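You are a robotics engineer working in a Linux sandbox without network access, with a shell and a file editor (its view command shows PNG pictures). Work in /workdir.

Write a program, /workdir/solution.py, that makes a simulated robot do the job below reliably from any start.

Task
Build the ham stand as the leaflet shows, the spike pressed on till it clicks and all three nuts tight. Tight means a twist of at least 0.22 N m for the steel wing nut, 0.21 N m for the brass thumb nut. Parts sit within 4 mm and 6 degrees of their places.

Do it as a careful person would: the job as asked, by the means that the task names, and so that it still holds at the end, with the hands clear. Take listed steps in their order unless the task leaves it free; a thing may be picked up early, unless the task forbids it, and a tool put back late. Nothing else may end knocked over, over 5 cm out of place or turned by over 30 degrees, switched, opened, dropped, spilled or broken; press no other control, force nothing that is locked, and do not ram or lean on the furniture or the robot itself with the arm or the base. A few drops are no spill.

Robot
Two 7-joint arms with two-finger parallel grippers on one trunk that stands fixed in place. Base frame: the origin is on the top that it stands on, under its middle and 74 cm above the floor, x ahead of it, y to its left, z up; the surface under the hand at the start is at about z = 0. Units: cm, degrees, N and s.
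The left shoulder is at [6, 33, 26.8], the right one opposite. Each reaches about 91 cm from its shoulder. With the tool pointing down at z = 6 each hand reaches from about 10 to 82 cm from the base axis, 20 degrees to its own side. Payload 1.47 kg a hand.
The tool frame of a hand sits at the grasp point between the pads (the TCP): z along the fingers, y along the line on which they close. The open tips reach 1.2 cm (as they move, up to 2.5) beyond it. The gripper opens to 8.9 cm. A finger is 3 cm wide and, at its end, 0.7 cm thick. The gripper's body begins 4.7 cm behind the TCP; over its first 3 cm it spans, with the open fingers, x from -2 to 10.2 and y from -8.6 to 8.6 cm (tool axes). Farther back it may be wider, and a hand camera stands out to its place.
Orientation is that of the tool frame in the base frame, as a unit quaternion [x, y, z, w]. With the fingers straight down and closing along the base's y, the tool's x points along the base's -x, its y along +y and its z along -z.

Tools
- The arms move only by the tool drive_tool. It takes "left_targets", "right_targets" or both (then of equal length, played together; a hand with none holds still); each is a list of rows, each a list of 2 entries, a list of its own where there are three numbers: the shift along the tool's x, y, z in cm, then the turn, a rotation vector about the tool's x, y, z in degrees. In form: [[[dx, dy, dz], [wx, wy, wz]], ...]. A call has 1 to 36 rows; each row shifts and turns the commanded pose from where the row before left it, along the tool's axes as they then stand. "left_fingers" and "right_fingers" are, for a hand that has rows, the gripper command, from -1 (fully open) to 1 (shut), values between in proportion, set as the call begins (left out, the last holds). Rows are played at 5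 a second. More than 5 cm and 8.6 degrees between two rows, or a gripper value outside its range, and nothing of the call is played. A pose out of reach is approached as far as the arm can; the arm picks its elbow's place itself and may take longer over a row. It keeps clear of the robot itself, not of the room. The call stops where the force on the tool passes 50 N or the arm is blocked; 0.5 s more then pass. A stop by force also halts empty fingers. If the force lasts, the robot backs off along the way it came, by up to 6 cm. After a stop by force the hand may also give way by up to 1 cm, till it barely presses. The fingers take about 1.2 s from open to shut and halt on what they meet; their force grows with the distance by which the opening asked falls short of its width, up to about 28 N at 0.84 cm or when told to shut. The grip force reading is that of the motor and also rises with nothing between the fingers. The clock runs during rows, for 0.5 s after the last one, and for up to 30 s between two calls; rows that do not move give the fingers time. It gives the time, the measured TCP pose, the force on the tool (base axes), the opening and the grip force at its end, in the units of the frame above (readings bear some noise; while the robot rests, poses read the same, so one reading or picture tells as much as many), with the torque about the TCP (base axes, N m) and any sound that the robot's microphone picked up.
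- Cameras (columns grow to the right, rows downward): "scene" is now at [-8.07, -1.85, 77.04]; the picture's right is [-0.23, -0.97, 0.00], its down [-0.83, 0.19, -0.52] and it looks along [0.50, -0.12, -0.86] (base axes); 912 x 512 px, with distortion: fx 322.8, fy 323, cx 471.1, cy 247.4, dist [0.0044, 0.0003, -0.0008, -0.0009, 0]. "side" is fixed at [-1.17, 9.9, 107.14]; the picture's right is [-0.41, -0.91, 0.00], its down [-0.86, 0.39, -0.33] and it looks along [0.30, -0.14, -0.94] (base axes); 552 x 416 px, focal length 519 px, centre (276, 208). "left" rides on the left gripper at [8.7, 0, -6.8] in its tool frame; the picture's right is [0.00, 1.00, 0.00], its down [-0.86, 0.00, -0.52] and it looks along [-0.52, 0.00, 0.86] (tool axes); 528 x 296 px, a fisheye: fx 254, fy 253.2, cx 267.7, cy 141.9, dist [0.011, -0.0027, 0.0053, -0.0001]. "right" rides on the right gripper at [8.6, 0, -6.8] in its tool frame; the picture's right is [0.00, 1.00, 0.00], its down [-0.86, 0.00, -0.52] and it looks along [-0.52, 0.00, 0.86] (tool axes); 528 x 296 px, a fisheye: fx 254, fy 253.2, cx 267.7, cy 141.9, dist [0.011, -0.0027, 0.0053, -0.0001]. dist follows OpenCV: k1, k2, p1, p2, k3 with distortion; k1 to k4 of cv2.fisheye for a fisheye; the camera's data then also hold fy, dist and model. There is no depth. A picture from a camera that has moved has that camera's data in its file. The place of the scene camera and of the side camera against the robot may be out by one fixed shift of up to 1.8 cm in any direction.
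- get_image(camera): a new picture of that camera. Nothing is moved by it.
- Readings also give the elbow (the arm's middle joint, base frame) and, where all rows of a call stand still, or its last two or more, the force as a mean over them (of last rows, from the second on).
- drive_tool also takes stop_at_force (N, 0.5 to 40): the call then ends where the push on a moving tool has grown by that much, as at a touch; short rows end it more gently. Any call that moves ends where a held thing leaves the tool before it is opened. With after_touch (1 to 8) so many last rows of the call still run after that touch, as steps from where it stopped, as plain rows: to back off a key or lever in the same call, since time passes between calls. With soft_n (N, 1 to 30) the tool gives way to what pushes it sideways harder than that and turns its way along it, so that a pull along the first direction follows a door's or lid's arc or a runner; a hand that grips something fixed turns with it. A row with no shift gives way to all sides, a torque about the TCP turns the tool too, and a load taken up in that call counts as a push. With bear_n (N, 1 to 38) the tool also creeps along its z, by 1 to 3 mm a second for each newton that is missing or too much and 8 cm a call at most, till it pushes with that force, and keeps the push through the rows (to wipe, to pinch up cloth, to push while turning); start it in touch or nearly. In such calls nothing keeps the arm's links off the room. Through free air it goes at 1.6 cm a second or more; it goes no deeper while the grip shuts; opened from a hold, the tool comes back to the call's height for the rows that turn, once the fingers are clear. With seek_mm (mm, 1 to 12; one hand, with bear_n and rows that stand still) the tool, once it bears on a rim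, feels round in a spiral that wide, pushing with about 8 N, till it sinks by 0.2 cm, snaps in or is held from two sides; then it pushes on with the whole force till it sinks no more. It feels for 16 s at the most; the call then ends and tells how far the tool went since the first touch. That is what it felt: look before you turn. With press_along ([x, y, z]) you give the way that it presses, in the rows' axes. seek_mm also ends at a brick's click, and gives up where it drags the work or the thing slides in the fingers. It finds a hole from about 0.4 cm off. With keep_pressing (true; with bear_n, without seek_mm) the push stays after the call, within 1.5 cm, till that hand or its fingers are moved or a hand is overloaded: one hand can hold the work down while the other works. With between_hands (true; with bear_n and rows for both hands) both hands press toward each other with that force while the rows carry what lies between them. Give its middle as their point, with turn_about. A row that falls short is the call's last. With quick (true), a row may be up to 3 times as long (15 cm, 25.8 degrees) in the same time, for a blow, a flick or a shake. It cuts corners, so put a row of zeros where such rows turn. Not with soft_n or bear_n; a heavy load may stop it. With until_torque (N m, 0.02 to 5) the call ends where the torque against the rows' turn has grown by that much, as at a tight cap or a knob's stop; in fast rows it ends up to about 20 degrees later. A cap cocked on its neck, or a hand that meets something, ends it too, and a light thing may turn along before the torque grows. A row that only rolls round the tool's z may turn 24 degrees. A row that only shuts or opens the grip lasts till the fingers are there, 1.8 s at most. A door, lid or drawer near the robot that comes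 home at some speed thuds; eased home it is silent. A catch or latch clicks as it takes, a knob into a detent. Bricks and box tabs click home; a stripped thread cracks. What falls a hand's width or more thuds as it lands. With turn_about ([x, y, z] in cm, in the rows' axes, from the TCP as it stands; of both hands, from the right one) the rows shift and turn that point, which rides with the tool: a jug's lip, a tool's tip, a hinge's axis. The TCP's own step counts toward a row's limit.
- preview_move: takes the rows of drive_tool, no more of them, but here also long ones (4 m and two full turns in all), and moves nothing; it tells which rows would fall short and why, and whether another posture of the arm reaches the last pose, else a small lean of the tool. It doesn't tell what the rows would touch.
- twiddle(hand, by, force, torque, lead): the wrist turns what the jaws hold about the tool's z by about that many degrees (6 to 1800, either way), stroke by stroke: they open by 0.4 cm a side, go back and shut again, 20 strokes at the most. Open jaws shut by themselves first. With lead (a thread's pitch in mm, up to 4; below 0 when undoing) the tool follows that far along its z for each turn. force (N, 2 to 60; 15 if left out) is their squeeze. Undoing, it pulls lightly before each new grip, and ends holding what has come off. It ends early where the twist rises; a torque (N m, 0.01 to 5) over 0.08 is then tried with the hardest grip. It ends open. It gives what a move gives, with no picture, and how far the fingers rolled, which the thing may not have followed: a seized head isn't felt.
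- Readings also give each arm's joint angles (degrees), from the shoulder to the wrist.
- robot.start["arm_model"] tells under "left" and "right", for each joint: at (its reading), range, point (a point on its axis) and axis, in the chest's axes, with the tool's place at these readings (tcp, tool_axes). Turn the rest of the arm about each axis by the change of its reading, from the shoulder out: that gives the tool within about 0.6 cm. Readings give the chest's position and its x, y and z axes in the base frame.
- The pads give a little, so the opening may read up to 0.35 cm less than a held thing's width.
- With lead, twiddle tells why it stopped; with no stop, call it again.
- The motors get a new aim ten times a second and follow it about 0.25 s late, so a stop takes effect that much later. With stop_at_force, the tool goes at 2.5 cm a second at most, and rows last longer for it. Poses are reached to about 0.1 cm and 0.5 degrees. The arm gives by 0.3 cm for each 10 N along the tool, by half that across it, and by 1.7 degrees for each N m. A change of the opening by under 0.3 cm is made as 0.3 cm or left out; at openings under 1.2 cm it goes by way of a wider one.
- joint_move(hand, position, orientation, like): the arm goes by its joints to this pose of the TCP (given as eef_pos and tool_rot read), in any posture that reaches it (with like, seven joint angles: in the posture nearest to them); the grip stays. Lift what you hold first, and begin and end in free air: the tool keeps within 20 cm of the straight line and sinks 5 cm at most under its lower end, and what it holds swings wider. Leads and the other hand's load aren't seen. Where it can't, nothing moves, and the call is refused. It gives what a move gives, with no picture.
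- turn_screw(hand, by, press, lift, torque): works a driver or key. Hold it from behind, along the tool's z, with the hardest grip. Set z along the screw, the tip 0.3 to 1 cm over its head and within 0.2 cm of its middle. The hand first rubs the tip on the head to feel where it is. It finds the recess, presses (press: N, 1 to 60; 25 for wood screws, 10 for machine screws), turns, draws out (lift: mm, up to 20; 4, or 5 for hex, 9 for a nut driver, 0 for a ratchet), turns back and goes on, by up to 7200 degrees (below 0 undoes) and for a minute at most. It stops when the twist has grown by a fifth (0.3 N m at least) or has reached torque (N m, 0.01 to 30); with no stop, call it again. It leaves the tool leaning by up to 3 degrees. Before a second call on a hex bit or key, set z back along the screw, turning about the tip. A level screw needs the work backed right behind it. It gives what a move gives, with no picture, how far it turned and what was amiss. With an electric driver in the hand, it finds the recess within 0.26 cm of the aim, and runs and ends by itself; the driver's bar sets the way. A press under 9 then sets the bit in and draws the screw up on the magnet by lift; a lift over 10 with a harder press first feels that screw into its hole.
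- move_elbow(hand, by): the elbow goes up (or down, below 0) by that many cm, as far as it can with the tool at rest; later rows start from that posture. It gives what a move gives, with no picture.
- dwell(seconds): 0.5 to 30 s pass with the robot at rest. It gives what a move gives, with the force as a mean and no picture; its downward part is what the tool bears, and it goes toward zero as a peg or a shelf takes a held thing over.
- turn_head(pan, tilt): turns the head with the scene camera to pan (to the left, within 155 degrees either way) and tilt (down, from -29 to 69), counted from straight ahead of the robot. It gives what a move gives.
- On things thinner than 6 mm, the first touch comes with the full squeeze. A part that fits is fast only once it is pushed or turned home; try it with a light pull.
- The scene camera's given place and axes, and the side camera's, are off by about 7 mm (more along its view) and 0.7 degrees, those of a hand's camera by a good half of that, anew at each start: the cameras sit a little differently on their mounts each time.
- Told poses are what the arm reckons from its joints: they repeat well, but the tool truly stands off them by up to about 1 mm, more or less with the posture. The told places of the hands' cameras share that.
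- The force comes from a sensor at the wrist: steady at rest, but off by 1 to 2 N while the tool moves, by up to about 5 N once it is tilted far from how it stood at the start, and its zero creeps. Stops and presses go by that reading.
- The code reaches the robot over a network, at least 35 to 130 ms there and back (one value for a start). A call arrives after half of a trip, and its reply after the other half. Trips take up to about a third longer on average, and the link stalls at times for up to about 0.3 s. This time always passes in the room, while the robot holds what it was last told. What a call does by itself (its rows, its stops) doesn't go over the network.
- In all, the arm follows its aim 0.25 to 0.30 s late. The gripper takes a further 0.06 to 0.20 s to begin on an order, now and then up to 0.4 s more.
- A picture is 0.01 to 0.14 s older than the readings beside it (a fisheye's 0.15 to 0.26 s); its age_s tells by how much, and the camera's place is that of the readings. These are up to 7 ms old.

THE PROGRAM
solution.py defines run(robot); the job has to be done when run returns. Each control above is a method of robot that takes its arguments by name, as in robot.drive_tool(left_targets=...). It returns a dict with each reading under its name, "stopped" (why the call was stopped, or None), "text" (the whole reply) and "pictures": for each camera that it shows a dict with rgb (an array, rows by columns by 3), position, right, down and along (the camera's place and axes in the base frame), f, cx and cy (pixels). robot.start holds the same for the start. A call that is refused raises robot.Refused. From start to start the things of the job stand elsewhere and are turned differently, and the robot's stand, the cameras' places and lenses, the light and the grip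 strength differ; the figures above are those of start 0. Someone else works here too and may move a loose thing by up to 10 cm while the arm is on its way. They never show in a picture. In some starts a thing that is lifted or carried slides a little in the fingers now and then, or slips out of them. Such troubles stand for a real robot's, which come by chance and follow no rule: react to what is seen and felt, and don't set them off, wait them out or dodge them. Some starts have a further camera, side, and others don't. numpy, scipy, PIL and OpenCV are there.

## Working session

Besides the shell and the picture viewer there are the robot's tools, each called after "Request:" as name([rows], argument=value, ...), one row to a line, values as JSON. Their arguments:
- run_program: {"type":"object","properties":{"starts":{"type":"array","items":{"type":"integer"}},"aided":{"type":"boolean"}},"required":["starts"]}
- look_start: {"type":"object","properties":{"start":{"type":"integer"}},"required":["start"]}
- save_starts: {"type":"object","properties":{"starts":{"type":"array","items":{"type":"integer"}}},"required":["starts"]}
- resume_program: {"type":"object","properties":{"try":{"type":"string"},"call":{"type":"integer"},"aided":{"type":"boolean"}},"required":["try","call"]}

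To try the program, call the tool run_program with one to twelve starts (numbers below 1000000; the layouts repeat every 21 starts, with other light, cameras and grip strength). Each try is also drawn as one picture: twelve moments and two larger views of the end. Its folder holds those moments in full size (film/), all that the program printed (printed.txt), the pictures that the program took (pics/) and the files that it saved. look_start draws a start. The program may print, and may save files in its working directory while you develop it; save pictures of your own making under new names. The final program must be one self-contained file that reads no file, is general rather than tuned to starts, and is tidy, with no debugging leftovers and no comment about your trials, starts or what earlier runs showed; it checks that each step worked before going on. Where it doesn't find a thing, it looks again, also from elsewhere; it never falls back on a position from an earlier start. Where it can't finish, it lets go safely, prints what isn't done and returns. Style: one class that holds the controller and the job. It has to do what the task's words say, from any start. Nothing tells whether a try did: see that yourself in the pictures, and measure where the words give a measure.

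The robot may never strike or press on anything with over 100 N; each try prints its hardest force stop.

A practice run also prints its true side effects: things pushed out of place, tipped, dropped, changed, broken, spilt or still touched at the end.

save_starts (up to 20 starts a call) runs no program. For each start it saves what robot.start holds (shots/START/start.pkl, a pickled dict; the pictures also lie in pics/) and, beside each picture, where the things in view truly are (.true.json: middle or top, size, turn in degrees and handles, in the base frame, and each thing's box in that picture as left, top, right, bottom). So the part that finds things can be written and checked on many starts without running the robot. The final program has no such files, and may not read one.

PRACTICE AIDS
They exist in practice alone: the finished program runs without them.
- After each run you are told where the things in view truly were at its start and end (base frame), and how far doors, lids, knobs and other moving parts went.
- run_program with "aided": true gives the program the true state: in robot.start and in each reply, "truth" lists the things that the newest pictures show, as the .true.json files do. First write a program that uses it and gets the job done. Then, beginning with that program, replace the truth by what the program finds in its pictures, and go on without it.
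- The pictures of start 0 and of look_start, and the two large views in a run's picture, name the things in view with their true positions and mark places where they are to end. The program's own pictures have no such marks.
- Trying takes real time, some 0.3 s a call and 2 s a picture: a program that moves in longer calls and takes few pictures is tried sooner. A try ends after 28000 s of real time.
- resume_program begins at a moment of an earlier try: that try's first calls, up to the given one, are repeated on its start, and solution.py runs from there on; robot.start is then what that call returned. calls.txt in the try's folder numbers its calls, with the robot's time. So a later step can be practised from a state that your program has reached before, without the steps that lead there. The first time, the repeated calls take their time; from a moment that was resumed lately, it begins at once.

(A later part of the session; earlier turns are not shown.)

Request:
run_program(starts=[13,14,15,16,17,18,19,20,21,22,23,24], aided=true)

```text
start 13: the program did not end by itself; ended at 106 s after 79 calls; force stops 0; side effects: none; picture: runs/027_start13/film.png
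truly, at the start (base frame, cm): ham stand board middle [28.2, -26.1, 2.2], turned -91.0 degrees; wooden upright middle [40.1, -54.3, 12.2], turned 10.0 degrees; dark brace middle [23.3, -52.9, 4.6], turned -107.0 degrees; steel spacer middle [29.2, -61.2, 2.2], turned 53.0 degrees; dark brace middle [36.4, -65.7, 4.6], turned -85.0 degrees; steel spacer middle [39.3, -38.2, 2.2], turned -114.0 degrees; hoof saddle middle [44.7, -16.7, 1.5], turned 20.0 degrees; clamp bar middle [63.3, -2.2, 0.8], turned 88.0 degrees; red drip cup middle [36.1, 20.0, 1.7], turned 49.0 degrees; black cradle middle [30.2, 4.0, 2.3], turned 98.0 degrees; steel wing nut middle [12.8, -47.8, 0.9], turned 47.0 degrees; steel wing nut middle [14.0, -66.1, 0.9], turned 11.0 degrees; brass thumb nut middle [15.7, -10.0, 0.9], turned 20.0 degrees; blunt spike middle [11.3, 6.7, 0.8], turned -119.0 degrees; leaflet middle [64.0, -30.6, 13.3], turned -83.0 degrees
truly, at the end (base frame, cm): ham stand board middle [28.2, -26.1, 2.2], turned -91.0 degrees; wooden upright middle [40.1, -54.3, 12.2], turned 10.0 degrees; dark brace middle [23.3, -52.9, 4.6], turned -107.0 degrees; steel spacer middle [29.2, -61.2, 2.2], turned 53.0 degrees; dark brace middle [36.4, -65.7, 4.6], turned -85.0 degrees; steel spacer middle [39.3, -38.2, 2.2], turned -114.0 degrees; hoof saddle middle [44.7, -16.7, 1.5], turned 20.0 degrees; clamp bar middle [63.3, -2.2, 0.8], turned 88.0 degrees; red drip cup middle [36.1, 20.0, 1.7], turned 49.0 degrees; black cradle middle [30.2, 4.0, 2.3], turned 98.0 degrees; steel wing nut middle [12.8, -47.8, 0.9], turned 47.0 degrees; steel wing nut middle [14.0, -66.1, 0.9], turned 11.0 degrees; brass thumb nut middle [15.7, -10.0, 0.9], turned 20.0 degrees; blunt spike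 middle [11.3, 6.7, 0.8], turned -119.0 degrees; leaflet middle [64.0, -30.6, 13.3], turned -83.0 degrees

start 14: the program ran to its end; ended at 1498 s after 880 calls; force stops 0; side effects: none; picture: runs/027_start14/film.png
truly, at the start (base frame, cm): ham stand board middle [29.3, -25.0, 2.2], turned -91.0 degrees; wooden upright middle [45.7, -53.3, 12.2], turned -13.0 degrees; dark brace middle [39.2, -56.6, 4.6], turned -110.0 degrees; steel spacer middle [17.8, -64.9, 2.2], turned 103.0 degrees; dark brace middle [24.9, -65.8, 4.6], turned -109.0 degrees; steel spacer middle [32.5, -73.9, 2.2], turned -65.0 degrees; hoof saddle middle [44.5, -23.8, 1.5], turned 156.0 degrees; clamp bar middle [50.2, 10.2, 0.8], turned 14.0 degrees; red drip cup middle [10.6, 19.6, 1.7], turned -168.0 degrees; black cradle middle [17.2, 5.8, 2.3], turned 19.0 degrees; steel wing nut middle [30.7, -51.4, 0.9], turned -132.0 degrees; steel wing nut middle [30.6, -61.7, 0.9], turned 8.0 degrees; brass thumb nut middle [41.5, -4.5, 0.9], turned 160.0 degrees; blunt spike middle [32.5, 2.1, 0.8], turned 17.0 degrees; leaflet middle [61.6, -18.6, 13.3], turned -90.0 degrees
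truly, at the end (base frame, cm): ham stand board middle [29.3, -25.0, 2.2], turned -91.0 degrees; wooden upright middle [29.1, -37.6, 13.4], turned 89.0 degrees; dark brace middle [39.2, -56.6, 4.6], turned -110.0 degrees; steel spacer middle [17.8, -64.9, 2.2], turned 103.0 degrees; dark brace middle [24.9, -65.8, 4.6], turned -109.0 degrees; steel spacer middle [32.5, -73.9, 2.2], turned -65.0 degrees; hoof saddle middle [44.5, -23.8, 1.5], turned 156.0 degrees; clamp bar middle [50.2, 10.2, 0.8], turned 14.0 degrees; red drip cup middle [29.4, -23.9, 2.8], turned 89.0 degrees; black cradle middle [29.5, -11.7, 5.4], turned -91.0 degrees; steel wing nut middle [30.7, -51.4, 0.9], turned -132.0 degrees; steel wing nut middle [30.6, -61.7, 0.9], turned 8.0 degrees; brass thumb nut middle [29.5, -15.8, 5.1], turned 89.0 degrees; blunt spike middle [29.6, -8.5, 5.1], turned 57.0 degrees; leaflet middle [61.6, -18.6, 13.3], turned -90.0 degrees
survey: spacer? 0.1 4, wing nut 0.1 18
Setback: the cradle has left the fingers.
Setback: the brass thumb nut has left the fingers.
Setback: the drip cup has left the fingers.
Setback: no hand can move the brace.
Setback: no hand can move the brace.
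Setback: no hand can move the brace.
Setback: no hand can move the brace.
Setback: no hand can move the brace.
Setback: no hand can move the brace.
Setback: no hand can move the brace.
Setback: no hand can move the brace.
STOP
0cra@76 f.75 f.84 S c D f.68h3 f.77 f.62t90 f.73 f.79t90 f.81 f.67h3 S; 1spi@328 f.80t90 f.77 f.60 f.76 s S; 2bra@460 S b D f.85 S; 3dri@520 S b D f.64h3t177 f.74 f.74 s s f.77t180 f.81 f.74t90 f.76 s f.71 f.76 f.62t90 S; 5bra@879 [move the brace] [move the brace] [move the brace] [move the brace] [move the brace] [move the brace] [move the brace] [move the brace]
done 5 cpu 389 calls 880

start 15: the program ran to its end; ended at 964 s after 735 calls; force stops 0; side effects: none; picture: runs/027_start15/film.png
truly, at the start (base frame, cm): ham stand board middle [27.2, -10.0, 2.2], turned -90.0 degrees; wooden upright middle [41.6, -42.5, 12.2], turned 5.0 degrees; dark brace middle [30.2, -42.9, 4.6], turned -95.0 degrees; steel spacer middle [25.5, -39.8, 2.2], turned 88.0 degrees; dark brace middle [36.0, -50.0, 4.6], turned -82.0 degrees; steel spacer middle [42.8, -31.7, 2.2], turned 145.0 degrees; hoof saddle middle [21.3, 32.9, 1.5], turned 143.0 degrees; clamp bar middle [41.7, -9.5, 0.8], turned -134.0 degrees; red drip cup middle [10.0, 9.6, 1.7], turned -40.0 degrees; black cradle middle [37.7, 20.2, 2.3], turned 70.0 degrees; steel wing nut middle [16.1, -15.0, 0.9], turned -93.0 degrees; steel wing nut middle [39.6, -22.6, 0.9], turned 88.0 degrees; brass thumb nut middle [56.9, 20.6, 0.9], turned 42.0 degrees; blunt spike middle [53.2, 33.4, 0.8], turned 113.0 degrees; leaflet middle [59.2, -11.3, 13.3], turned -91.0 degrees
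truly, at the end (base frame, cm): ham stand board middle [27.2, -10.0, 2.2], turned -90.0 degrees; wooden upright middle [41.6, -42.5, 12.2], turned 5.0 degrees; dark brace middle [30.2, -42.9, 4.6], turned -95.0 degrees; steel spacer middle [25.5, -39.8, 2.2], turned 88.0 degrees; dark brace middle [36.0, -50.0, 4.6], turned -82.0 degrees; steel spacer middle [42.8, -31.7, 2.2], turned 145.0 degrees; hoof saddle middle [21.3, 32.9, 1.5], turned 143.0 degrees; clamp bar middle [41.7, -9.5, 0.8], turned -134.0 degrees; red drip cup middle [10.0, 9.6, 1.7], turned -40.0 degrees; black cradle middle [27.2, 3.4, 5.4], turned -90.0 degrees; steel wing nut middle [16.1, -15.0, 0.9], turned -93.0 degrees; steel wing nut middle [39.6, -22.6, 0.9], turned 88.0 degrees; brass thumb nut middle [56.9, 20.6, 0.9], turned 42.0 degrees; blunt spike middle [34.1, 24.1, 0.7], turned 100.0 degrees; leaflet middle [59.2, -11.3, 13.3], turned -91.0 degrees
Setback: the cradle has left the fingers.
Setback: the spike has left the fingers.
STOP
0cra@74 S a D f.80 f.76 f.74 S; 1spi@230 s S b D f.73t110 s s s s s s s s s s s s s s s s s s s s
done 1 cpu 129 calls 735

start 16: the program ran to its end; ended at 527 s after 336 calls; force stops 0; side effects: ham nut is still touched; picture: runs/027_start16/film.png
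truly, at the start (base frame, cm): ham stand board middle [27.7, 25.7, 2.2], turned -90.0 degrees; wooden upright middle [41.5, 6.7, 12.2], turned 19.0 degrees; dark brace middle [31.4, 0.1, 4.6], turned -83.0 degrees; steel spacer middle [5.6, 12.9, 2.2], turned -11.0 degrees; dark brace middle [39.0, -15.9, 4.6], turned -63.0 degrees; steel spacer middle [57.8, -2.6, 2.2], turned -138.0 degrees; hoof saddle middle [14.4, 56.1, 1.5], turned 168.0 degrees; clamp bar middle [63.5, 57.3, 0.8], turned 86.0 degrees; red drip cup middle [37.7, 73.1, 1.7], turned -30.0 degrees; black cradle middle [29.8, 57.7, 2.3], turned 95.0 degrees; steel wing nut middle [14.0, 20.1, 0.9], turned 128.0 degrees; steel wing nut middle [29.5, -23.8, 0.9], turned 32.0 degrees; brass thumb nut middle [58.1, 51.5, 0.9], turned 15.0 degrees; blunt spike middle [11.7, 65.1, 0.8], turned -24.0 degrees; leaflet middle [59.9, 23.9, 13.3], turned -101.0 degrees
truly, at the end (base frame, cm): ham stand board middle [27.7, 25.7, 2.2], turned -90.0 degrees; wooden upright middle [41.5, 6.7, 12.2], turned 19.0 degrees; dark brace middle [31.4, 0.1, 4.6], turned -83.0 degrees; steel spacer middle [5.6, 12.9, 2.2], turned -11.0 degrees; dark brace middle [39.0, -15.9, 4.6], turned -63.0 degrees; steel spacer middle [57.8, -2.6, 2.2], turned -138.0 degrees; hoof saddle middle [14.4, 56.1, 1.5], turned 168.0 degrees; clamp bar middle [63.5, 57.3, 0.8], turned 86.0 degrees; red drip cup middle [37.7, 73.1, 1.7], turned -30.0 degrees; black cradle middle [27.7, 39.0, 5.4], turned -90.0 degrees; steel wing nut middle [14.0, 20.1, 0.9], turned 128.0 degrees; steel wing nut middle [29.6, -23.5, 5.9], turned 31.0 degrees; brass thumb nut middle [58.1, 51.5, 0.9], turned 15.0 degrees; blunt spike middle [29.8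, 53.9, 1.6], turned 116.0 degrees
survey: wing nut 0.1 19
Setback: the cradle is no longer where it was.
Setback: the spike has left the fingers.
Setback: no hand can move the spike.
Setback: no hand can move the spike.
Setback: no hand can move the spike.
Setback: no hand can move the spike.
Setback: no hand can move the spike.
Setback: no hand can move the spike.
Setback: no hand can move the spike.
STOP
0cra@80 S b [where it was] f.81 S; 1spi@131 s S b D f.28e25h6t36 f.77 f.52e78t90 f.55e78t90 s [move the spike] [move the spike] [move the spike] [move the spike] [move the spike] [move the spike] [move the spike]
done 1 cpu 114 calls 336

start 17: the program ran to its end; ended at 868 s after 597 calls; force stops 0; side effects: none; picture: runs/027_start17/film.png
truly, at the start (base frame, cm): ham stand board middle [38.2, 36.8, 2.2], turned 125.0 degrees; wooden upright middle [31.7, -0.8, 12.2], turned -30.0 degrees; dark brace middle [16.4, 4.3, 4.6], turned -141.0 degrees; steel spacer middle [9.4, 11.5, 2.2], turned -2.0 degrees; dark brace middle [23.8, 4.5, 4.6], turned -142.0 degrees; steel spacer middle [19.6, 35.0, 2.2], turned -150.0 degrees; hoof saddle middle [60.7, 39.8, 1.5], turned -121.0 degrees; clamp bar middle [79.5, 25.0, 0.8], turned 52.0 degrees; red drip cup middle [73.7, 41.3, 1.7], turned -95.0 degrees; black cradle middle [52.1, 61.4, 2.3], turned 150.0 degrees; steel wing nut middle [23.4, 15.8, 0.9], turned 29.0 degrees; steel wing nut middle [25.8, 24.0, 0.9], turned -90.0 degrees; brass thumb nut middle [67.7, 62.2, 0.9], turned -130.0 degrees; blunt spike middle [74.0, 53.6, 0.8], turned -51.0 degrees; leaflet middle [54.0, -5.1, 13.3], turned -142.0 degrees
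truly, at the end (base frame, cm): ham stand board middle [38.1, 36.8, 2.2], turned 124.0 degrees; wooden upright middle [31.1, 47.1, 13.4], turned 125.0 degrees; dark brace middle [16.4, 4.3, 4.6], turned -141.0 degrees; steel spacer middle [9.4, 11.5, 2.2], turned -2.0 degrees; dark brace middle [23.8, 4.5, 4.6], turned -142.0 degrees; steel spacer middle [19.6, 35.0, 2.2], turned -150.0 degrees; hoof saddle middle [60.7, 39.8, 1.5], turned -121.0 degrees; clamp bar middle [79.5, 25.0, 0.8], turned 52.0 degrees; red drip cup middle [38.9, 35.7, 2.8], turned -56.0 degrees; black cradle middle [45.7, 25.8, 5.4], turned 125.0 degrees; steel wing nut middle [23.4, 15.8, 0.9], turned 29.0 degrees; steel wing nut middle [25.8, 24.0, 0.9], turned -90.0 degrees; brass thumb nut middle [43.3, 29.2, 5.1], turned 87.0 degrees; blunt spike middle [47.4, 23.2, 5.1], turned 102.0 degrees
Setback: the cradle is no longer where it was.
Setback: the spike has left the fingers.
Setback: the spike has left the fingers.
Setback: the drip cup has left the fingers.
Setback: no hand can move the brace.
Setback: no hand can move the brace.
Setback: no hand can move the brace.
Setback: no hand can move the brace.
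Setback: no hand can move the brace.
Setback: no hand can move the brace.
Setback: no hand can move the brace.
Setback: no hand can move the brace.
STOP
0cra@63 S b [where it was] f.77 f.80t90 f.82 S; 1spi@204 s b D f.75t90 s D f.74t90 s s s s s s S; 3dri@465 S b D f.80 f.78t90 S; 5bra@596 [move the brace] [move the brace] [move the brace] [move the brace] [move the brace] [move the brace] [move the brace] [move the brace]
done 5 cpu 227 calls 597

start 18: the program ran to its end; ended at 995 s after 621 calls; force stops 0; side effects: ham tube is still touched; picture: runs/027_start18/film.png
truly, at the start (base frame, cm): ham stand board middle [27.2, -25.0, 2.2], turned -90.0 degrees; wooden upright middle [39.6, -58.1, 12.2], turned -19.0 degrees; dark brace middle [29.6, -54.7, 4.6], turned -121.0 degrees; steel spacer middle [39.1, -22.4, 2.2], turned 168.0 degrees; dark brace middle [31.0, -63.3, 4.6], turned -60.0 degrees; steel spacer middle [12.9, -62.6, 2.2], turned -41.0 degrees; hoof saddle middle [42.7, -3.7, 1.5], turned 76.0 degrees; clamp bar middle [37.2, 18.3, 0.8], turned -71.0 degrees; red drip cup middle [14.1, 7.3, 1.7], turned -165.0 degrees; black cradle middle [28.5, 5.1, 2.3], turned 90.0 degrees; steel wing nut middle [42.6, -38.7, 0.9], turned -23.0 degrees; steel wing nut middle [22.5, -52.2, 0.9], turned 54.0 degrees; brass thumb nut middle [6.1, -12.3, 0.9], turned -171.0 degrees; blunt spike middle [27.0, 18.1, 0.8], turned -127.0 degrees; leaflet middle [62.5, -24.7, 13.3], turned -86.0 degrees
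truly, at the end (base frame, cm): ham stand board middle [27.2, -25.0, 2.2], turned -90.0 degrees; wooden upright middle [39.6, -58.1, 12.2], turned -19.0 degrees; dark brace middle [29.6, -54.7, 4.6], turned -121.0 degrees; steel spacer middle [50.4, 7.8, 5.8], turned -89.0 degrees; dark brace middle [31.0, -63.3, 4.6], turned -60.0 degrees; steel spacer middle [12.9, -62.6, 2.2], turned -41.0 degrees; hoof saddle middle [42.7, -3.7, 1.5], turned 76.0 degrees; clamp bar middle [37.2, 18.3, 0.8], turned -71.0 degrees; red drip cup middle [14.1, 7.3, 1.7], turned -165.0 degrees; black cradle middle [27.2, -11.7, 5.4], turned -90.0 degrees; steel wing nut middle [42.6, -38.7, 0.9], turned -23.0 degrees; steel wing nut middle [22.5, -52.2, 0.9], turned 54.0 degrees; brass thumb nut middle [6.1, -12.3, 0.9], turned -171.0 degrees; blunt spike middle [24.8, -4.1, 4.7], turned 35.0 degrees; leaflet middle [62.5, -24.7, 13.3], turned -86.0 degrees
survey: spacer? 0.1 10
Setback: the cradle has left the fingers.
Setback: the spike has left the fingers.
Setback: no clear way for the right arm.
Setback: no hand can move the spike.
Setback: no hand can move the spike.
Setback: no hand can move the spike.
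STOP
0cra@78 f.74 S a D f.72 f.77 S; 1spi@195 s s s s S b D f.35e6 f.77 f.68 f.53e23h1t174 f.64h1t180 f.51e24h1t172 s f.75 s [the right arm] s s s s s [move the spike] [move the spike] [move the spike]
done 1 cpu 183 calls 621

start 19: the program ran to its end; ended at 932 s after 707 calls; force stops 0; side effects: none; picture: runs/027_start19/film.png
truly, at the start (base frame, cm): ham stand board middle [23.5, -10.3, 2.2], turned -89.0 degrees; wooden upright middle [42.8, -35.2, 12.2], turned 10.0 degrees; dark brace middle [34.3, -30.8, 4.6], turned -95.0 degrees; steel spacer middle [30.0, -41.6, 2.2], turned 180.0 degrees; dark brace middle [36.9, -45.5, 4.6], turned -90.0 degrees; steel spacer middle [49.6, -39.0, 2.2], turned 64.0 degrees; hoof saddle middle [47.7, 24.0, 1.5], turned -97.0 degrees; clamp bar middle [49.8, 33.8, 0.8], turned -139.0 degrees; red drip cup middle [33.8, 35.4, 1.7], turned 159.0 degrees; black cradle middle [20.5, 25.6, 2.3], turned 94.0 degrees; steel wing nut middle [40.9, -22.1, 0.9], turned -178.0 degrees; steel wing nut middle [11.0, -45.4, 0.9], turned -116.0 degrees; brass thumb nut middle [24.3, 38.7, 0.9], turned -118.0 degrees; blunt spike middle [43.6, 5.8, 0.8], turned 170.0 degrees; leaflet middle [60.6, -6.5, 13.3], turned -97.0 degrees
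truly, at the end (base frame, cm): ham stand board middle [23.5, -10.3, 2.2], turned -89.0 degrees; wooden upright middle [42.8, -35.2, 12.2], turned 10.0 degrees; dark brace middle [34.3, -30.8, 4.6], turned -95.0 degrees; steel spacer middle [30.0, -41.6, 2.2], turned 180.0 degrees; dark brace middle [36.9, -45.5, 4.6], turned -90.0 degrees; steel spacer middle [49.6, -39.0, 2.2], turned 64.0 degrees; hoof saddle middle [47.7, 24.0, 1.5], turned -97.0 degrees; clamp bar middle [49.8, 33.8, 0.8], turned -139.0 degrees; red drip cup middle [33.8, 35.4, 1.7], turned 159.0 degrees; black cradle middle [23.3, 3.1, 5.4], turned -89.0 degrees; steel wing nut middle [40.9, -22.1, 0.9], turned -178.0 degrees; steel wing nut middle [11.0, -45.4, 0.9], turned -116.0 degrees; brass thumb nut middle [24.3, 38.7, 0.9], turned -118.0 degrees; blunt spike middle [42.0, 12.0, 0.8], turned -45.0 degrees; leaflet middle [60.6, -6.5, 13.3], turned -97.0 degrees
survey: brass thumb nut 0.1 15
Setback: the cradle has left the fingers.
Setback: the spike has left the fingers.
STOP
0cra@73 S a D f.75 f.76t90 S; 1spi@186 s c D f.74t90 f.70 s s s s s s s s s s s s s s s s s s s s
done 1 cpu 164 calls 707

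start 20: the program ran to its end; ended at 551 s after 360 calls; force stops 0; side effects: none; picture: runs/027_start20/film.png
truly, at the start (base frame, cm): ham stand board middle [27.8, 24.3, 2.2], turned -90.0 degrees; wooden upright middle [40.0, -8.9, 12.2], turned 11.0 degrees; dark brace middle [29.9, -7.8, 4.6], turned -82.0 degrees; steel spacer middle [41.2, 30.3, 2.2], turned -98.0 degrees; dark brace middle [31.5, -15.3, 4.6], turned -94.0 degrees; steel spacer middle [40.6, 10.2, 2.2], turned 179.0 degrees; hoof saddle middle [42.4, 50.9, 1.5], turned -109.0 degrees; clamp bar middle [45.6, 67.3, 0.8], turned -144.0 degrees; red drip cup middle [23.8, 73.8, 1.7], turned 0.0 degrees; black cradle middle [3.2, 52.8, 2.3], turned -139.0 degrees; steel wing nut middle [9.9, 14.1, 0.9], turned 101.0 degrees; steel wing nut middle [55.9, -3.6, 0.9], turned -67.0 degrees; brass thumb nut middle [31.6, 62.2, 0.9], turned 97.0 degrees; blunt spike middle [45.3, 36.3, 0.8], turned 98.0 degrees; leaflet middle [61.6, 22.2, 13.3], turned -95.0 degrees
truly, at the end (base frame, cm): ham stand board middle [27.8, 24.3, 2.2], turned -90.0 degrees; wooden upright middle [40.0, -8.9, 12.2], turned 11.0 degrees; dark brace middle [29.9, -7.8, 4.6], turned -82.0 degrees; steel spacer middle [41.2, 30.3, 2.2], turned -98.0 degrees; dark brace middle [31.5, -15.3, 4.6], turned -94.0 degrees; steel spacer middle [40.6, 10.2, 2.2], turned 179.0 degrees; hoof saddle middle [42.4, 50.9, 1.5], turned -109.0 degrees; clamp bar middle [45.6, 67.3, 0.8], turned -144.0 degrees; red drip cup middle [23.8, 73.8, 1.7], turned 0.0 degrees; black cradle middle [27.8, 37.7, 5.4], turned -90.0 degrees; steel wing nut middle [9.9, 14.1, 0.9], turned 101.0 degrees; steel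 wing nut middle [55.9, -3.6, 0.9], turned -67.0 degrees; brass thumb nut middle [31.6, 62.2, 0.9], turned 97.0 degrees; blunt spike middle [36.3, 42.8, 0.8], turned 9.0 degrees; letter tile middle [26.0, -87.3, 4.2], turned -90.0 degrees; leaflet middle [61.6, 22.2, 13.3], turned -95.0 degrees
Setback: the spike has left the fingers.
Setback: no hand can move the spike.
Setback: no hand can move the spike.
Setback: no hand can move the spike.
Setback: no hand can move the spike.
Setback: no hand can move the spike.
Setback: no hand can move the spike.
Setback: no hand can move the spike.
STOP
1spi@109 s s S b D f.72t90 f.83 f.75 f.62 [move the spike] f.84 f.80t90 f.84 [move the spike] [move the spike] [move the spike] [move the spike] [move the spike] [move the spike]
done 1 cpu 122 calls 360

start 21: the program did not end by itself; ended at 98 s after 74 calls; force stops 0; side effects: none; picture: runs/027_start21/film.png
truly, at the start (base frame, cm): ham stand board middle [27.6, -13.5, 2.2], turned -93.0 degrees; wooden upright middle [42.4, -47.9, 12.2], turned 22.0 degrees; dark brace middle [32.4, -40.3, 4.6], turned -115.0 degrees; steel spacer middle [43.2, -10.1, 2.2], turned -20.0 degrees; dark brace middle [26.6, -50.1, 4.6], turned -101.0 degrees; steel spacer middle [46.7, -19.5, 2.2], turned -93.0 degrees; hoof saddle middle [45.3, 12.4, 1.5], turned -90.0 degrees; clamp bar middle [49.0, 20.0, 0.8], turned 59.0 degrees; red drip cup middle [28.4, 39.4, 1.7], turned 144.0 degrees; black cradle middle [28.5, 15.1, 2.3], turned 90.0 degrees; steel wing nut middle [20.8, -39.6, 0.9], turned -94.0 degrees; steel wing nut middle [11.7, -24.1, 0.9], turned -103.0 degrees; brass thumb nut middle [17.1, 17.1, 0.9], turned -95.0 degrees; blunt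 spike middle [45.5, -3.5, 0.8], turned 79.0 degrees; leaflet middle [61.8, -14.9, 13.3], turned -98.0 degrees
truly, at the end (base frame, cm): ham stand board middle [27.6, -13.5, 2.2], turned -93.0 degrees; wooden upright middle [42.4, -47.9, 12.2], turned 22.0 degrees; dark brace middle [32.4, -40.3, 4.6], turned -115.0 degrees; steel spacer middle [43.2, -10.1, 2.2], turned -20.0 degrees; dark brace middle [26.6, -50.1, 4.6], turned -101.0 degrees; steel spacer middle [46.7, -19.5, 2.2], turned -93.0 degrees; hoof saddle middle [45.3, 12.4, 1.5], turned -90.0 degrees; clamp bar middle [49.0, 20.0, 0.8], turned 59.0 degrees; red drip cup middle [28.4, 39.4, 1.7], turned 144.0 degrees; black cradle middle [28.5, 15.1, 2.3], turned 90.0 degrees; steel wing nut middle [20.8, -39.6, 0.9], turned -94.0 degrees; steel wing nut middle [11.7, -24.1, 0.9], turned -103.0 degrees; brass thumb nut middle [17.1, 17.1, 0.9], turned -95.0 degrees; blunt spike middle [45.5, -3.5, 0.8], turned 79.0 degrees; leaflet middle [61.8, -14.9, 13.3], turned -98.0 degrees

start 22: the program ran to its end; ended at 783 s after 501 calls; force stops 0; side effects: none; picture: runs/027_start22/film.png
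truly, at the start (base frame, cm): ham stand board middle [21.9, 6.4, 2.2], turned -93.0 degrees; wooden upright middle [41.0, -18.8, 12.2], turned -38.0 degrees; dark brace middle [25.5, -24.5, 4.6], turned -90.0 degrees; steel spacer middle [28.6, -35.7, 2.2], turned 158.0 degrees; dark brace middle [35.0, -28.8, 4.6], turned -78.0 degrees; steel spacer middle [29.6, -29.3, 2.2], turned -171.0 degrees; hoof saddle middle [40.1, 16.5, 1.5], turned -26.0 degrees; clamp bar middle [42.1, 35.3, 0.8], turned 22.0 degrees; red drip cup middle [34.4, 50.9, 1.7], turned -74.0 degrees; black cradle middle [20.7, 44.2, 2.3], turned -100.0 degrees; steel wing nut middle [26.1, -49.2, 0.9], turned -139.0 degrees; steel wing nut middle [10.1, -23.6, 0.9], turned 81.0 degrees; brass thumb nut middle [54.2, 39.7, 0.9], turned 20.0 degrees; blunt spike middle [54.0, 52.4, 0.8], turned 152.0 degrees; leaflet middle [59.8, 14.2, 13.3], turned -92.0 degrees
truly, at the end (base frame, cm): ham stand board middle [21.9, 6.3, 2.2], turned -93.0 degrees; wooden upright middle [21.3, -6.2, 13.4], turned 87.0 degrees; dark brace middle [25.5, -24.5, 4.6], turned -90.0 degrees; steel spacer middle [28.6, -35.7, 2.2], turned 158.0 degrees; dark brace middle [35.0, -28.8, 4.6], turned -78.0 degrees; steel spacer middle [29.6, -29.3, 2.2], turned -171.0 degrees; hoof saddle middle [40.1, 16.5, 1.5], turned -26.0 degrees; clamp bar middle [38.5, 31.7, 0.8], turned 23.0 degrees; red drip cup middle [22.0, 7.5, 2.8], turned -93.0 degrees; black cradle middle [22.6, 19.6, 5.4], turned -93.0 degrees; steel wing nut middle [26.1, -49.2, 0.9], turned -139.0 degrees; steel wing nut middle [10.1, -23.6, 0.9], turned 81.0 degrees; brass thumb nut middle [22.5, 15.5, 5.1], turned 86.0 degrees; blunt spike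 middle [22.9, 22.8, 5.1], turned -67.0 degrees
survey: wing nut 0.3 19
Setback: the spike has left the fingers.
Setback: the brass thumb nut has left the fingers.
Setback: the upright has left the fingers.
Setback: no hand can move the brace.
Setback: no hand can move the brace.
Setback: no hand can move the brace.
Setback: no hand can move the brace.
Setback: no hand can move the brace.
Setback: no hand can move the brace.
Setback: no hand can move the brace.
Setback: no hand can move the brace.
STOP
1spi@104 s s b D f.75t90 s s S; 2bra@259 s a D f.86 f.57t144 f.81 f.76 f.43e3t180 f.77t90 f.82 S; 4upr@432 S c D f.78h1 S; 5bra@500 [move the brace] [move the brace] [move the brace] [move the brace] [move the brace] [move the brace] [move the brace] [move the brace]
done 5 cpu 263 calls 501

start 23: the program ran to its end; ended at 378 s after 260 calls; force stops 0; side effects: ham spike is still touched; picture: runs/027_start23/film.png
truly, at the start (base frame, cm): ham stand board middle [25.9, -24.9, 2.2], turned -91.0 degrees; wooden upright middle [47.3, -54.7, 12.2], turned -37.0 degrees; dark brace middle [36.4, -51.2, 4.6], turned -121.0 degrees; steel spacer middle [41.3, -42.8, 2.2], turned 67.0 degrees; dark brace middle [35.3, -66.2, 4.6], turned -63.0 degrees; steel spacer middle [42.8, -67.4, 2.2], turned -20.0 degrees; hoof saddle middle [43.4, -4.8, 1.5], turned -17.0 degrees; clamp bar middle [42.2, 20.5, 0.8], turned 7.0 degrees; red drip cup middle [57.0, 22.5, 1.7], turned 72.0 degrees; black cradle middle [29.6, 7.5, 2.3], turned 163.0 degrees; steel wing nut middle [28.6, -54.7, 0.9], turned -82.0 degrees; steel wing nut middle [17.8, -58.2, 0.9], turned -86.0 degrees; brass thumb nut middle [13.9, 20.6, 0.9], turned 60.0 degrees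; blunt spike middle [13.3, -5.9, 0.8], turned -57.0 degrees; leaflet middle [64.5, -23.0, 13.3], turned -96.0 degrees
truly, at the end (base frame, cm): ham stand board middle [25.9, -24.9, 2.2], turned -91.0 degrees; wooden upright middle [47.3, -54.7, 12.2], turned -37.0 degrees; dark brace middle [36.4, -51.2, 4.6], turned -121.0 degrees; steel spacer middle [41.3, -42.8, 2.2], turned 67.0 degrees; dark brace middle [35.3, -66.2, 4.6], turned -63.0 degrees; steel spacer middle [42.8, -67.4, 2.2], turned -20.0 degrees; hoof saddle middle [43.4, -4.8, 1.5], turned -17.0 degrees; clamp bar middle [42.2, 20.5, 0.8], turned 7.0 degrees; red drip cup middle [57.0, 22.5, 1.7], turned 72.0 degrees; black cradle middle [26.0, -11.5, 5.4], turned -91.0 degrees; steel wing nut middle [28.6, -54.7, 0.9], turned -82.0 degrees; steel wing nut middle [17.8, -58.2, 0.9], turned -86.0 degrees; brass thumb nut middle [13.9, 20.6, 0.9], turned 60.0 degrees; blunt spike middle [30.0, 8.2, 5.8], turned 1.0 degrees
Setback: the cradle has left the fingers.
Setback: the spike has shifted in the fingers.
Setback: no hand can move the spike.
Setback: no hand can move the spike.
Setback: no hand can move the spike.
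Setback: no hand can move the spike.
Setback: no hand can move the spike.
Setback: no hand can move the spike.
Setback: no hand can move the spike.
STOP
0cra@80 S b D f.69h3 f.71 f.81 S; 1spi@232 s [in the fingers] [move the spike] [move the spike] [move the spike] [move the spike] [move the spike] [move the spike] [move the spike]
done 1 cpu 78 calls 260

start 24: the program ran to its end; ended at 3068 s after 2010 calls; force stops 0; side effects: none; picture: runs/027_start24/film.png
truly, at the start (base frame, cm): ham stand board middle [21.3, 0.9, 2.2], turned -84.0 degrees; wooden upright middle [43.8, -30.3, 12.2], turned 29.0 degrees; dark brace middle [38.0, -16.6, 4.6], turned -74.0 degrees; steel spacer middle [10.5, -23.5, 2.2], turned 101.0 degrees; dark brace middle [34.1, -25.4, 4.6], turned -59.0 degrees; steel spacer middle [21.3, -26.0, 2.2], turned 64.0 degrees; hoof saddle middle [38.2, 3.2, 1.5], turned -156.0 degrees; clamp bar middle [42.8, 28.1, 0.8], turned -90.0 degrees; red drip cup middle [13.6, 47.9, 1.7], turned -90.0 degrees; black cradle middle [25.8, 34.4, 2.3], turned 94.0 degrees; steel wing nut middle [15.6, -36.7, 0.9], turned -148.0 degrees; steel wing nut middle [23.8, -50.2, 0.9], turned -8.0 degrees; brass thumb nut middle [25.8, 47.1, 0.9], turned -61.0 degrees; blunt spike middle [39.8, 41.0, 0.8], turned 31.0 degrees; leaflet middle [55.6, 3.4, 13.3], turned -95.0 degrees
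truly, at the end (base frame, cm): ham stand board middle [21.3, 0.9, 2.2], turned -84.0 degrees; wooden upright middle [22.5, -11.6, 13.4], turned 96.0 degrees; dark brace middle [23.0, -15.8, 6.1], turned -84.0 degrees; steel spacer middle [18.2, -12.1, 21.5], turned -152.0 degrees; dark brace middle [22.1, -7.3, 6.1], turned 96.0 degrees; steel spacer middle [26.8, -11.0, 21.5], turned 61.0 degrees; hoof saddle middle [22.5, -11.7, 19.6], turned -84.0 degrees; clamp bar middle [42.8, 28.1, 0.8], turned -90.0 degrees; red drip cup middle [21.1, 2.2, 2.8], turned -84.0 degrees; black cradle middle [19.9, 14.1, 5.4], turned -84.0 degrees; steel wing nut middle [15.6, -36.7, 0.9], turned -148.0 degrees; steel wing nut middle [23.8, -50.2, 0.9], turned -8.0 degrees; brass thumb nut middle [20.4, 10.0, 5.1], turned -77.0 degrees; blunt spike middle [19.7, 17.3, 5.1], turned 177.0 degrees; leaflet middle [55.6, 3.4, 13.3], turned -95.0 degrees
Setback: the cradle has left the fingers.
Setback: the spike has left the fingers.
Setback: the right arm was stopped: it found no way.
Setback: the brass thumb nut has left the fingers.
Setback: the brass thumb nut is no longer where it was.
Setback: the drip cup has left the fingers.
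Setback: the brace has left the fingers.
Setback: the left arm was stopped: it found no way.
Setback: the left arm was stopped: it found no way.
Setback: the spacer has left the fingers.
Setback: the spacer does not sit in its place.
Setback: no spacer is to be seen.
Setback: no spacer is to be seen.
Setback: no spacer is to be seen.
Setback: no spacer is to be seen.
Setback: no spacer is to be seen.
Setback: no spacer is to be seen.
STOP
0cra@77 S b D f.69h3t20 f.74 f.67t180 s S; 1spi@274 s s S b D f.75h3t89 f.73 s [found no way] s S; 2bra@484 s a D f.83t180 s s S [where it was] f.81t42 s S; 3dri@653 S c D f.74h1t14 f.77 f.76 f.79t90 f.79t90 s S; 5bra@840 S c D f.55e1h2t54 f.65h3t20 f.74 s S; 6bra@1031 S b [found no way] S [found no way] s S; 9spa@1179 S b D f.82t90 s s S [in its place] f.32e3h22t19 f.80t90 [to be seen] f.37e50h6t85 f.81t90 [to be seen] [to be seen] f.39e49t13 f.39e49h7t89 f.34e47h7t89 [to be seen] f.28e51h3t15 [to be seen] f.81t90 f.71t90 f.77t90 [to be seen]
done 9 cpu 472 calls 2010
```

```bash
cd /workdir/runs; for s in 13 21; do ls 027_start$s | head -50 | tr '\n' ' '; echo; cat 027_start$s/printed.txt | tail -5; tail -4 027_start$s/log.txt | cut -c1-200; tail -3 027_start$s/calls.txt | cut -c1-200; done; free -m
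```

```text
calls.txt film film.png log.txt pics printed.txt solution.py v0005.pkl v0008.pkl v0011.pkl v0014.pkl v0018.pkl v0021.pkl v0024.pkl v0029.pkl v0032.pkl v0035.pkl v0038.pkl v0041.pkl v0044.pkl v0047.pkl v0051.pkl v0054.pkl v0059.pkl v0062.pkl v0067.pkl v0071.pkl v0076.pkl v0079.pkl 
   # found drip cup 0.78 [36.14 20.29  1.58] [-0.01 -0.    1.  ] -0.1
   # found brace 0.78 [ 36.42 -65.72   4.53] [0. 0. 1.] -0.0
   # found cradle 0.76 [30.25  4.09  2.24] [ 0. -0.  1.] -0.1
   # found brace 0.74 [ 23.39 -52.92   4.52] [0. 0. 1.] -0.0
77 104.9 s joint_move
78 106.0 s dwell
79 106.0 s get_image
calls.txt film film.png log.txt pics printed.txt solution.py v0005.pkl v0008.pkl v0011.pkl v0014.pkl v0018.pkl v0023.pkl v0026.pkl v0029.pkl v0032.pkl v0035.pkl v0038.pkl v0041.pkl v0044.pkl v0047.pkl v0051.pkl v0054.pkl v0058.pkl v0061.pkl v0064.pkl v0067.pkl v0071.pkl v0074.pkl 
   # found drip cup 0.83 [28.43 39.64  1.68] [-0.  0.  1.] 0.0
   # found cradle 0.78 [28.5  15.18  2.32] [ 0. -0.  1.] 0.0
   # found brace 0.74 [ 26.76 -49.92   4.48] [0. 0. 1.] -0.1
   # found brace 0.72 [ 26.73 -49.93   4.48] [-0.  0.  1.] -0.1
72 96.6 s joint_move
73 97.7 s dwell
74 97.8 s get_image
               total        used        free      shared  buff/cache   available
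Mem:            3984         244        3824          13          79        3740
Swap:              0           0           0
```

```bash
cat /sys/fs/cgroup/memory.events 2>/dev/null; cat /sys/fs/cgroup/memory.max /sys/fs/cgroup/memory.peak 2>/dev/null; dmesg 2>/dev/null | grep -i -E "oom|killed" | tail -5; cd /workdir/runs; ls -la --time-style=full-iso 027_start*/log.txt | awk '{print $7,$9}'; ls -la --time-style=full-iso 027_start*/solution.py | awk '{print $7,$9}' | head -3; df -h /workdir | tail -1; du -sh /workdir/runs
```

```text
18:46:14.545402762 027_start13/log.txt
19:18:15.521483786 027_start14/log.txt
19:05:46.697452202 027_start15/log.txt
18:57:12.317430506 027_start16/log.txt
19:07:20.817456172 027_start17/log.txt
19:06:57.529455189 027_start18/log.txt
19:06:20.145453613 027_start19/log.txt
18:58:40.993434246 027_start20/log.txt
18:46:40.709403866 027_start21/log.txt
19:05:42.301452016 027_start22/log.txt
18:54:42.693424195 027_start23/log.txt
19:46:31.165555305 027_start24/log.txt
18:43:41.253614337 027_start13/solution.py
18:43:42.460368730 027_start14/solution.py
18:43:41.968520518 027_start15/solution.py
/dev/vda        252G  6.6G   75G   9% /
5.0G	/workdir/runs
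```

```bash
cd /workdir/dev; cat t7.py; cat t10.py; cat ov.py; cat lg.py
```

```text
# survey replay: t7.py dirs...
from ov import *
cv2.setNumThreads(1)
def views_of(d):
    fs=sorted(glob.glob(d+'/sv_*.pkl'))
    if fs:
        j=offline(d); return j,[replay(j,f) for f in fs],[],survey_truth(int(d.split('start')[1]))
    n=pickle.load(open(d+'/cp_survey.pkl','rb'))[2]; j=offline('/workdir/runs/006_start0'); j.arms=pickle.load(open(d+'/cp_survey.pkl','rb'))[0]['arms']
    V=[replay(j,f) for f in sorted(glob.glob(d+'/v0*.pkl')) if int(f[-8:-4])<=n]
    k=sum(v.told[2,3]>42 for v in V[:10])
    return j,V[:k],V[k:],pickle.load(open(d+'/truth.pkl','rb'))
def run(d,only=None):
    j,V,C,tr=views_of(d); t0=time.time(); merits={}
    j.debug=lambda *a: merits.setdefault(a[1],[]).append(a[2][1:]) if a[0]=='found' else 0
    j.find_table(V)
    for kind in (BOARD,LEAFLET,UPRIGHT):
        if only and kind.name not in only: continue
        j.identify([t for t in j.missing() if t.kind is kind],V,0.45)
    if not only:
        for h in HANDS:
            for w in ((14,10,7,5,3),(3,2,2,1.5)): j.board.pose,f=j.fit(j.board,j.board.pose,[v for v in V+C if v.hand==h],(.7,.7,.01,.05,.05,2),w,mount=True)
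        j.calibrated=set(HANDS)
        for v in V: v.shades=[]
        j.sort_out(V+C,0.55)
    out=[]
    for t in j.things:
        if only and t.kind.name not in only: continue
        if t.pose is None: out.append('NONE '+t.kind.name); continue
        e=min([err(t.kind,t.pose,truepose(u)) for u in tr if TN[u['name']] is t.kind],default=(0,0))
        m=merits[t.kind.name].pop(0)
        out.append(t.kind.name[:3]+m+('' if t.sure else '?')+(f' ({e[0]:.1f},{e[1]:.0f})' if only else f' !!{e[0]:.1f},{e[1]:.0f}' if e[0]>.8 or (e[1]>14 and t.kind not in(SPACER,THUMB_NUT)) else ''))
    print(d.split('/')[-1],f'{time.time()-t0:.0f}s',' '.join(out),flush=True)
if __name__=='__main__':
    only=os.environ.get('ONLY')
    for a in sys.argv[1:]:
        for d in sorted(glob.glob(f'/workdir/runs/{a}')): run(d,only and only.split(','))
from ov import *
def fromcp(d,name):
    st=pickle.load(open(f'/workdir/runs/{d}/cp_{name}.pkl','rb')); n=st[2]
    fs=[int(f[-8:-4]) for f in sorted(glob.glob(f'/workdir/runs/{d}/v0*.pkl'))]
    j,v=load('/workdir/runs/'+d,max(k for k in fs if k<=n)); st=st[0]
    for t,x in zip(j.things,st['things']):
        vars(t).update({k:v for k,v in x.items() if k not in('kind','shape')}); t.host=None if x['host'] is None else j.things[x['host']]
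    j.mounts,j.calibrated,j.table,j.arms=st['mounts'],st['calibrated'],st['table'],st['arms']
    return j
if __name__=='__main__':
    j=fromcp('023_start3','done0'); th=j.things[3]; th.pose=shift(42,44); seat=j.board.pose@STEPS[1][2]; print(seat[:3,3])
    for hand in HANDS:
      for yaw in range(0,360,30):
        tool=seat@turn(Z,yaw)@shift(z=0.35+fingertip(1.6))@DOWN
        things=j.obstacles([th]); fixed=[t for t in things if t.host or t is j.board]
        c,q=j.postures(hand,np.array([[shift(z=3.4)@tool,tool,tool@shift(z=-7)]]),[th])[::-1]
        print(hand,yaw,'room',j.room(j.hand_shape(3.2),tool[None],fixed,1),j.room(j.hand_shape(3.2),tool[None],things,1),'pillar',j.pillar_room(tool[None]),'post',c)
# ov.py out cols scale crop(y0,y1,x0,x1 in the turned picture)|- draw(0/1) run n1 n2 ...
from off import *
def load(d,n):
    p,rd,st=pickle.load(open(f'{d}/v{int(n):04d}.pkl','rb'))
    j=offline('/workdir/runs/006_start0')
    for t,x in zip(j.things,st['things']):
        vars(t).update({k:v for k,v in x.items() if k not in('kind','shape')}); t.host=None if x['host'] is None else j.things[x['host']]
    j.mounts,j.calibrated,j.table,j.arms=st['mounts'],st['calibrated'],st['table'],st['arms']
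    j.robot.p=p; j.readings.update(rd); j.settled=True
    return j,j.look(min(HANDS,key=lambda h:np.linalg.norm(np.array(rd[h+'_eef_pos'])-p['position'])))
def draw(j,v,sc,things=None,on=True):
    im=cv2.resize(np.ascontiguousarray(v.lens['rgb'][...,::-1]),None,fx=sc,fy=sc,interpolation=cv2.INTER_CUBIC)
    for t in (things or j.things) if on else ():
        if t.pose is None: continue
        at=j.tool(t.hand)@t.grip if t.hand else t.pose
        c=j.open_edges(v,t,at)
        for u in j.project(v,carry(at,t.shape.points[c])) if len(c) else (): cv2.circle(im,tuple(((u+.5)*sc-.5).round().astype(int)),0 if sc<2.5 else 1,(0,0,255) if t.hand else (0,255,0),-1)
    return np.ascontiguousarray(im[::-1,::-1])
def sheet(ims,cols,out):
    while len(ims)%cols: ims.append(np.zeros_like(ims[0]))
    cv2.imwrite(out,np.vstack([np.hstack(ims[i:i+cols]) for i in range(0,len(ims),cols)]))
if __name__=='__main__':
    out,cols,sc,crop,on,d=sys.argv[1:7]; sc=float(sc); ims=[]
    d=glob.glob(f'/workdir/runs/{d}*')[0]
    for n in sys.argv[7:]:
        j,v=load(d,n); im=draw(j,v,sc,on=on=='1')
        if crop!='-': y0,y1,x0,x1=[int(a*sc) for a in eval(crop)]; im=np.ascontiguousarray(im[y0:y1,x0:x1])
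        cv2.putText(im,n,(5,20),0,0.6,(0,255,255),2); ims.append(im)
    sheet(ims,int(cols),'/workdir/tmp/'+out)
# lg.py run from to [mode]: compact log
import sys,re,glob
d=glob.glob(f'/workdir/runs/{sys.argv[1]}')[0] if glob.glob(f'/workdir/runs/{sys.argv[1]}') else glob.glob(f'/workdir/runs/{sys.argv[1]}*')[0]
a,b=int(sys.argv[2]),int(sys.argv[3]); mode=sys.argv[4] if len(sys.argv)>4 else 'a'
n=0
for l in open(d+'/log.txt'):
    l=l.rstrip()
    if not l.startswith('   #'):
        n=int(l.split()[0])
        if not a<=n<=b: continue
        if mode=='d' and not ('stopped' in l or 'heard' in l or 'REFUSED' in l or 'reach' in l): continue
        if ' dwell ' in l and l.endswith('[]'): continue
        if 'get_image' in l: print(n,'pic',l.split("'")[3][0]) if mode=='a' else 0; continue
        l=re.sub(r"\{'hand': '(\w)\w+', 'position.*\} ->",r'\1',l)
        l=l.replace('drive_tool','D').replace('joint_move','J').replace("_targets'",'').replace("'",'').replace('0.0,','0,').replace('0.0]','0]').replace(', ',' ').replace('stop_at_force','saf').replace('[0 0 0]','0').replace('-0 ','0 ')
        print(l[:260])
    elif a<=n<=b: print(f' {n}#',re.sub(r'\s+',' ',l[4:])[:200])
```

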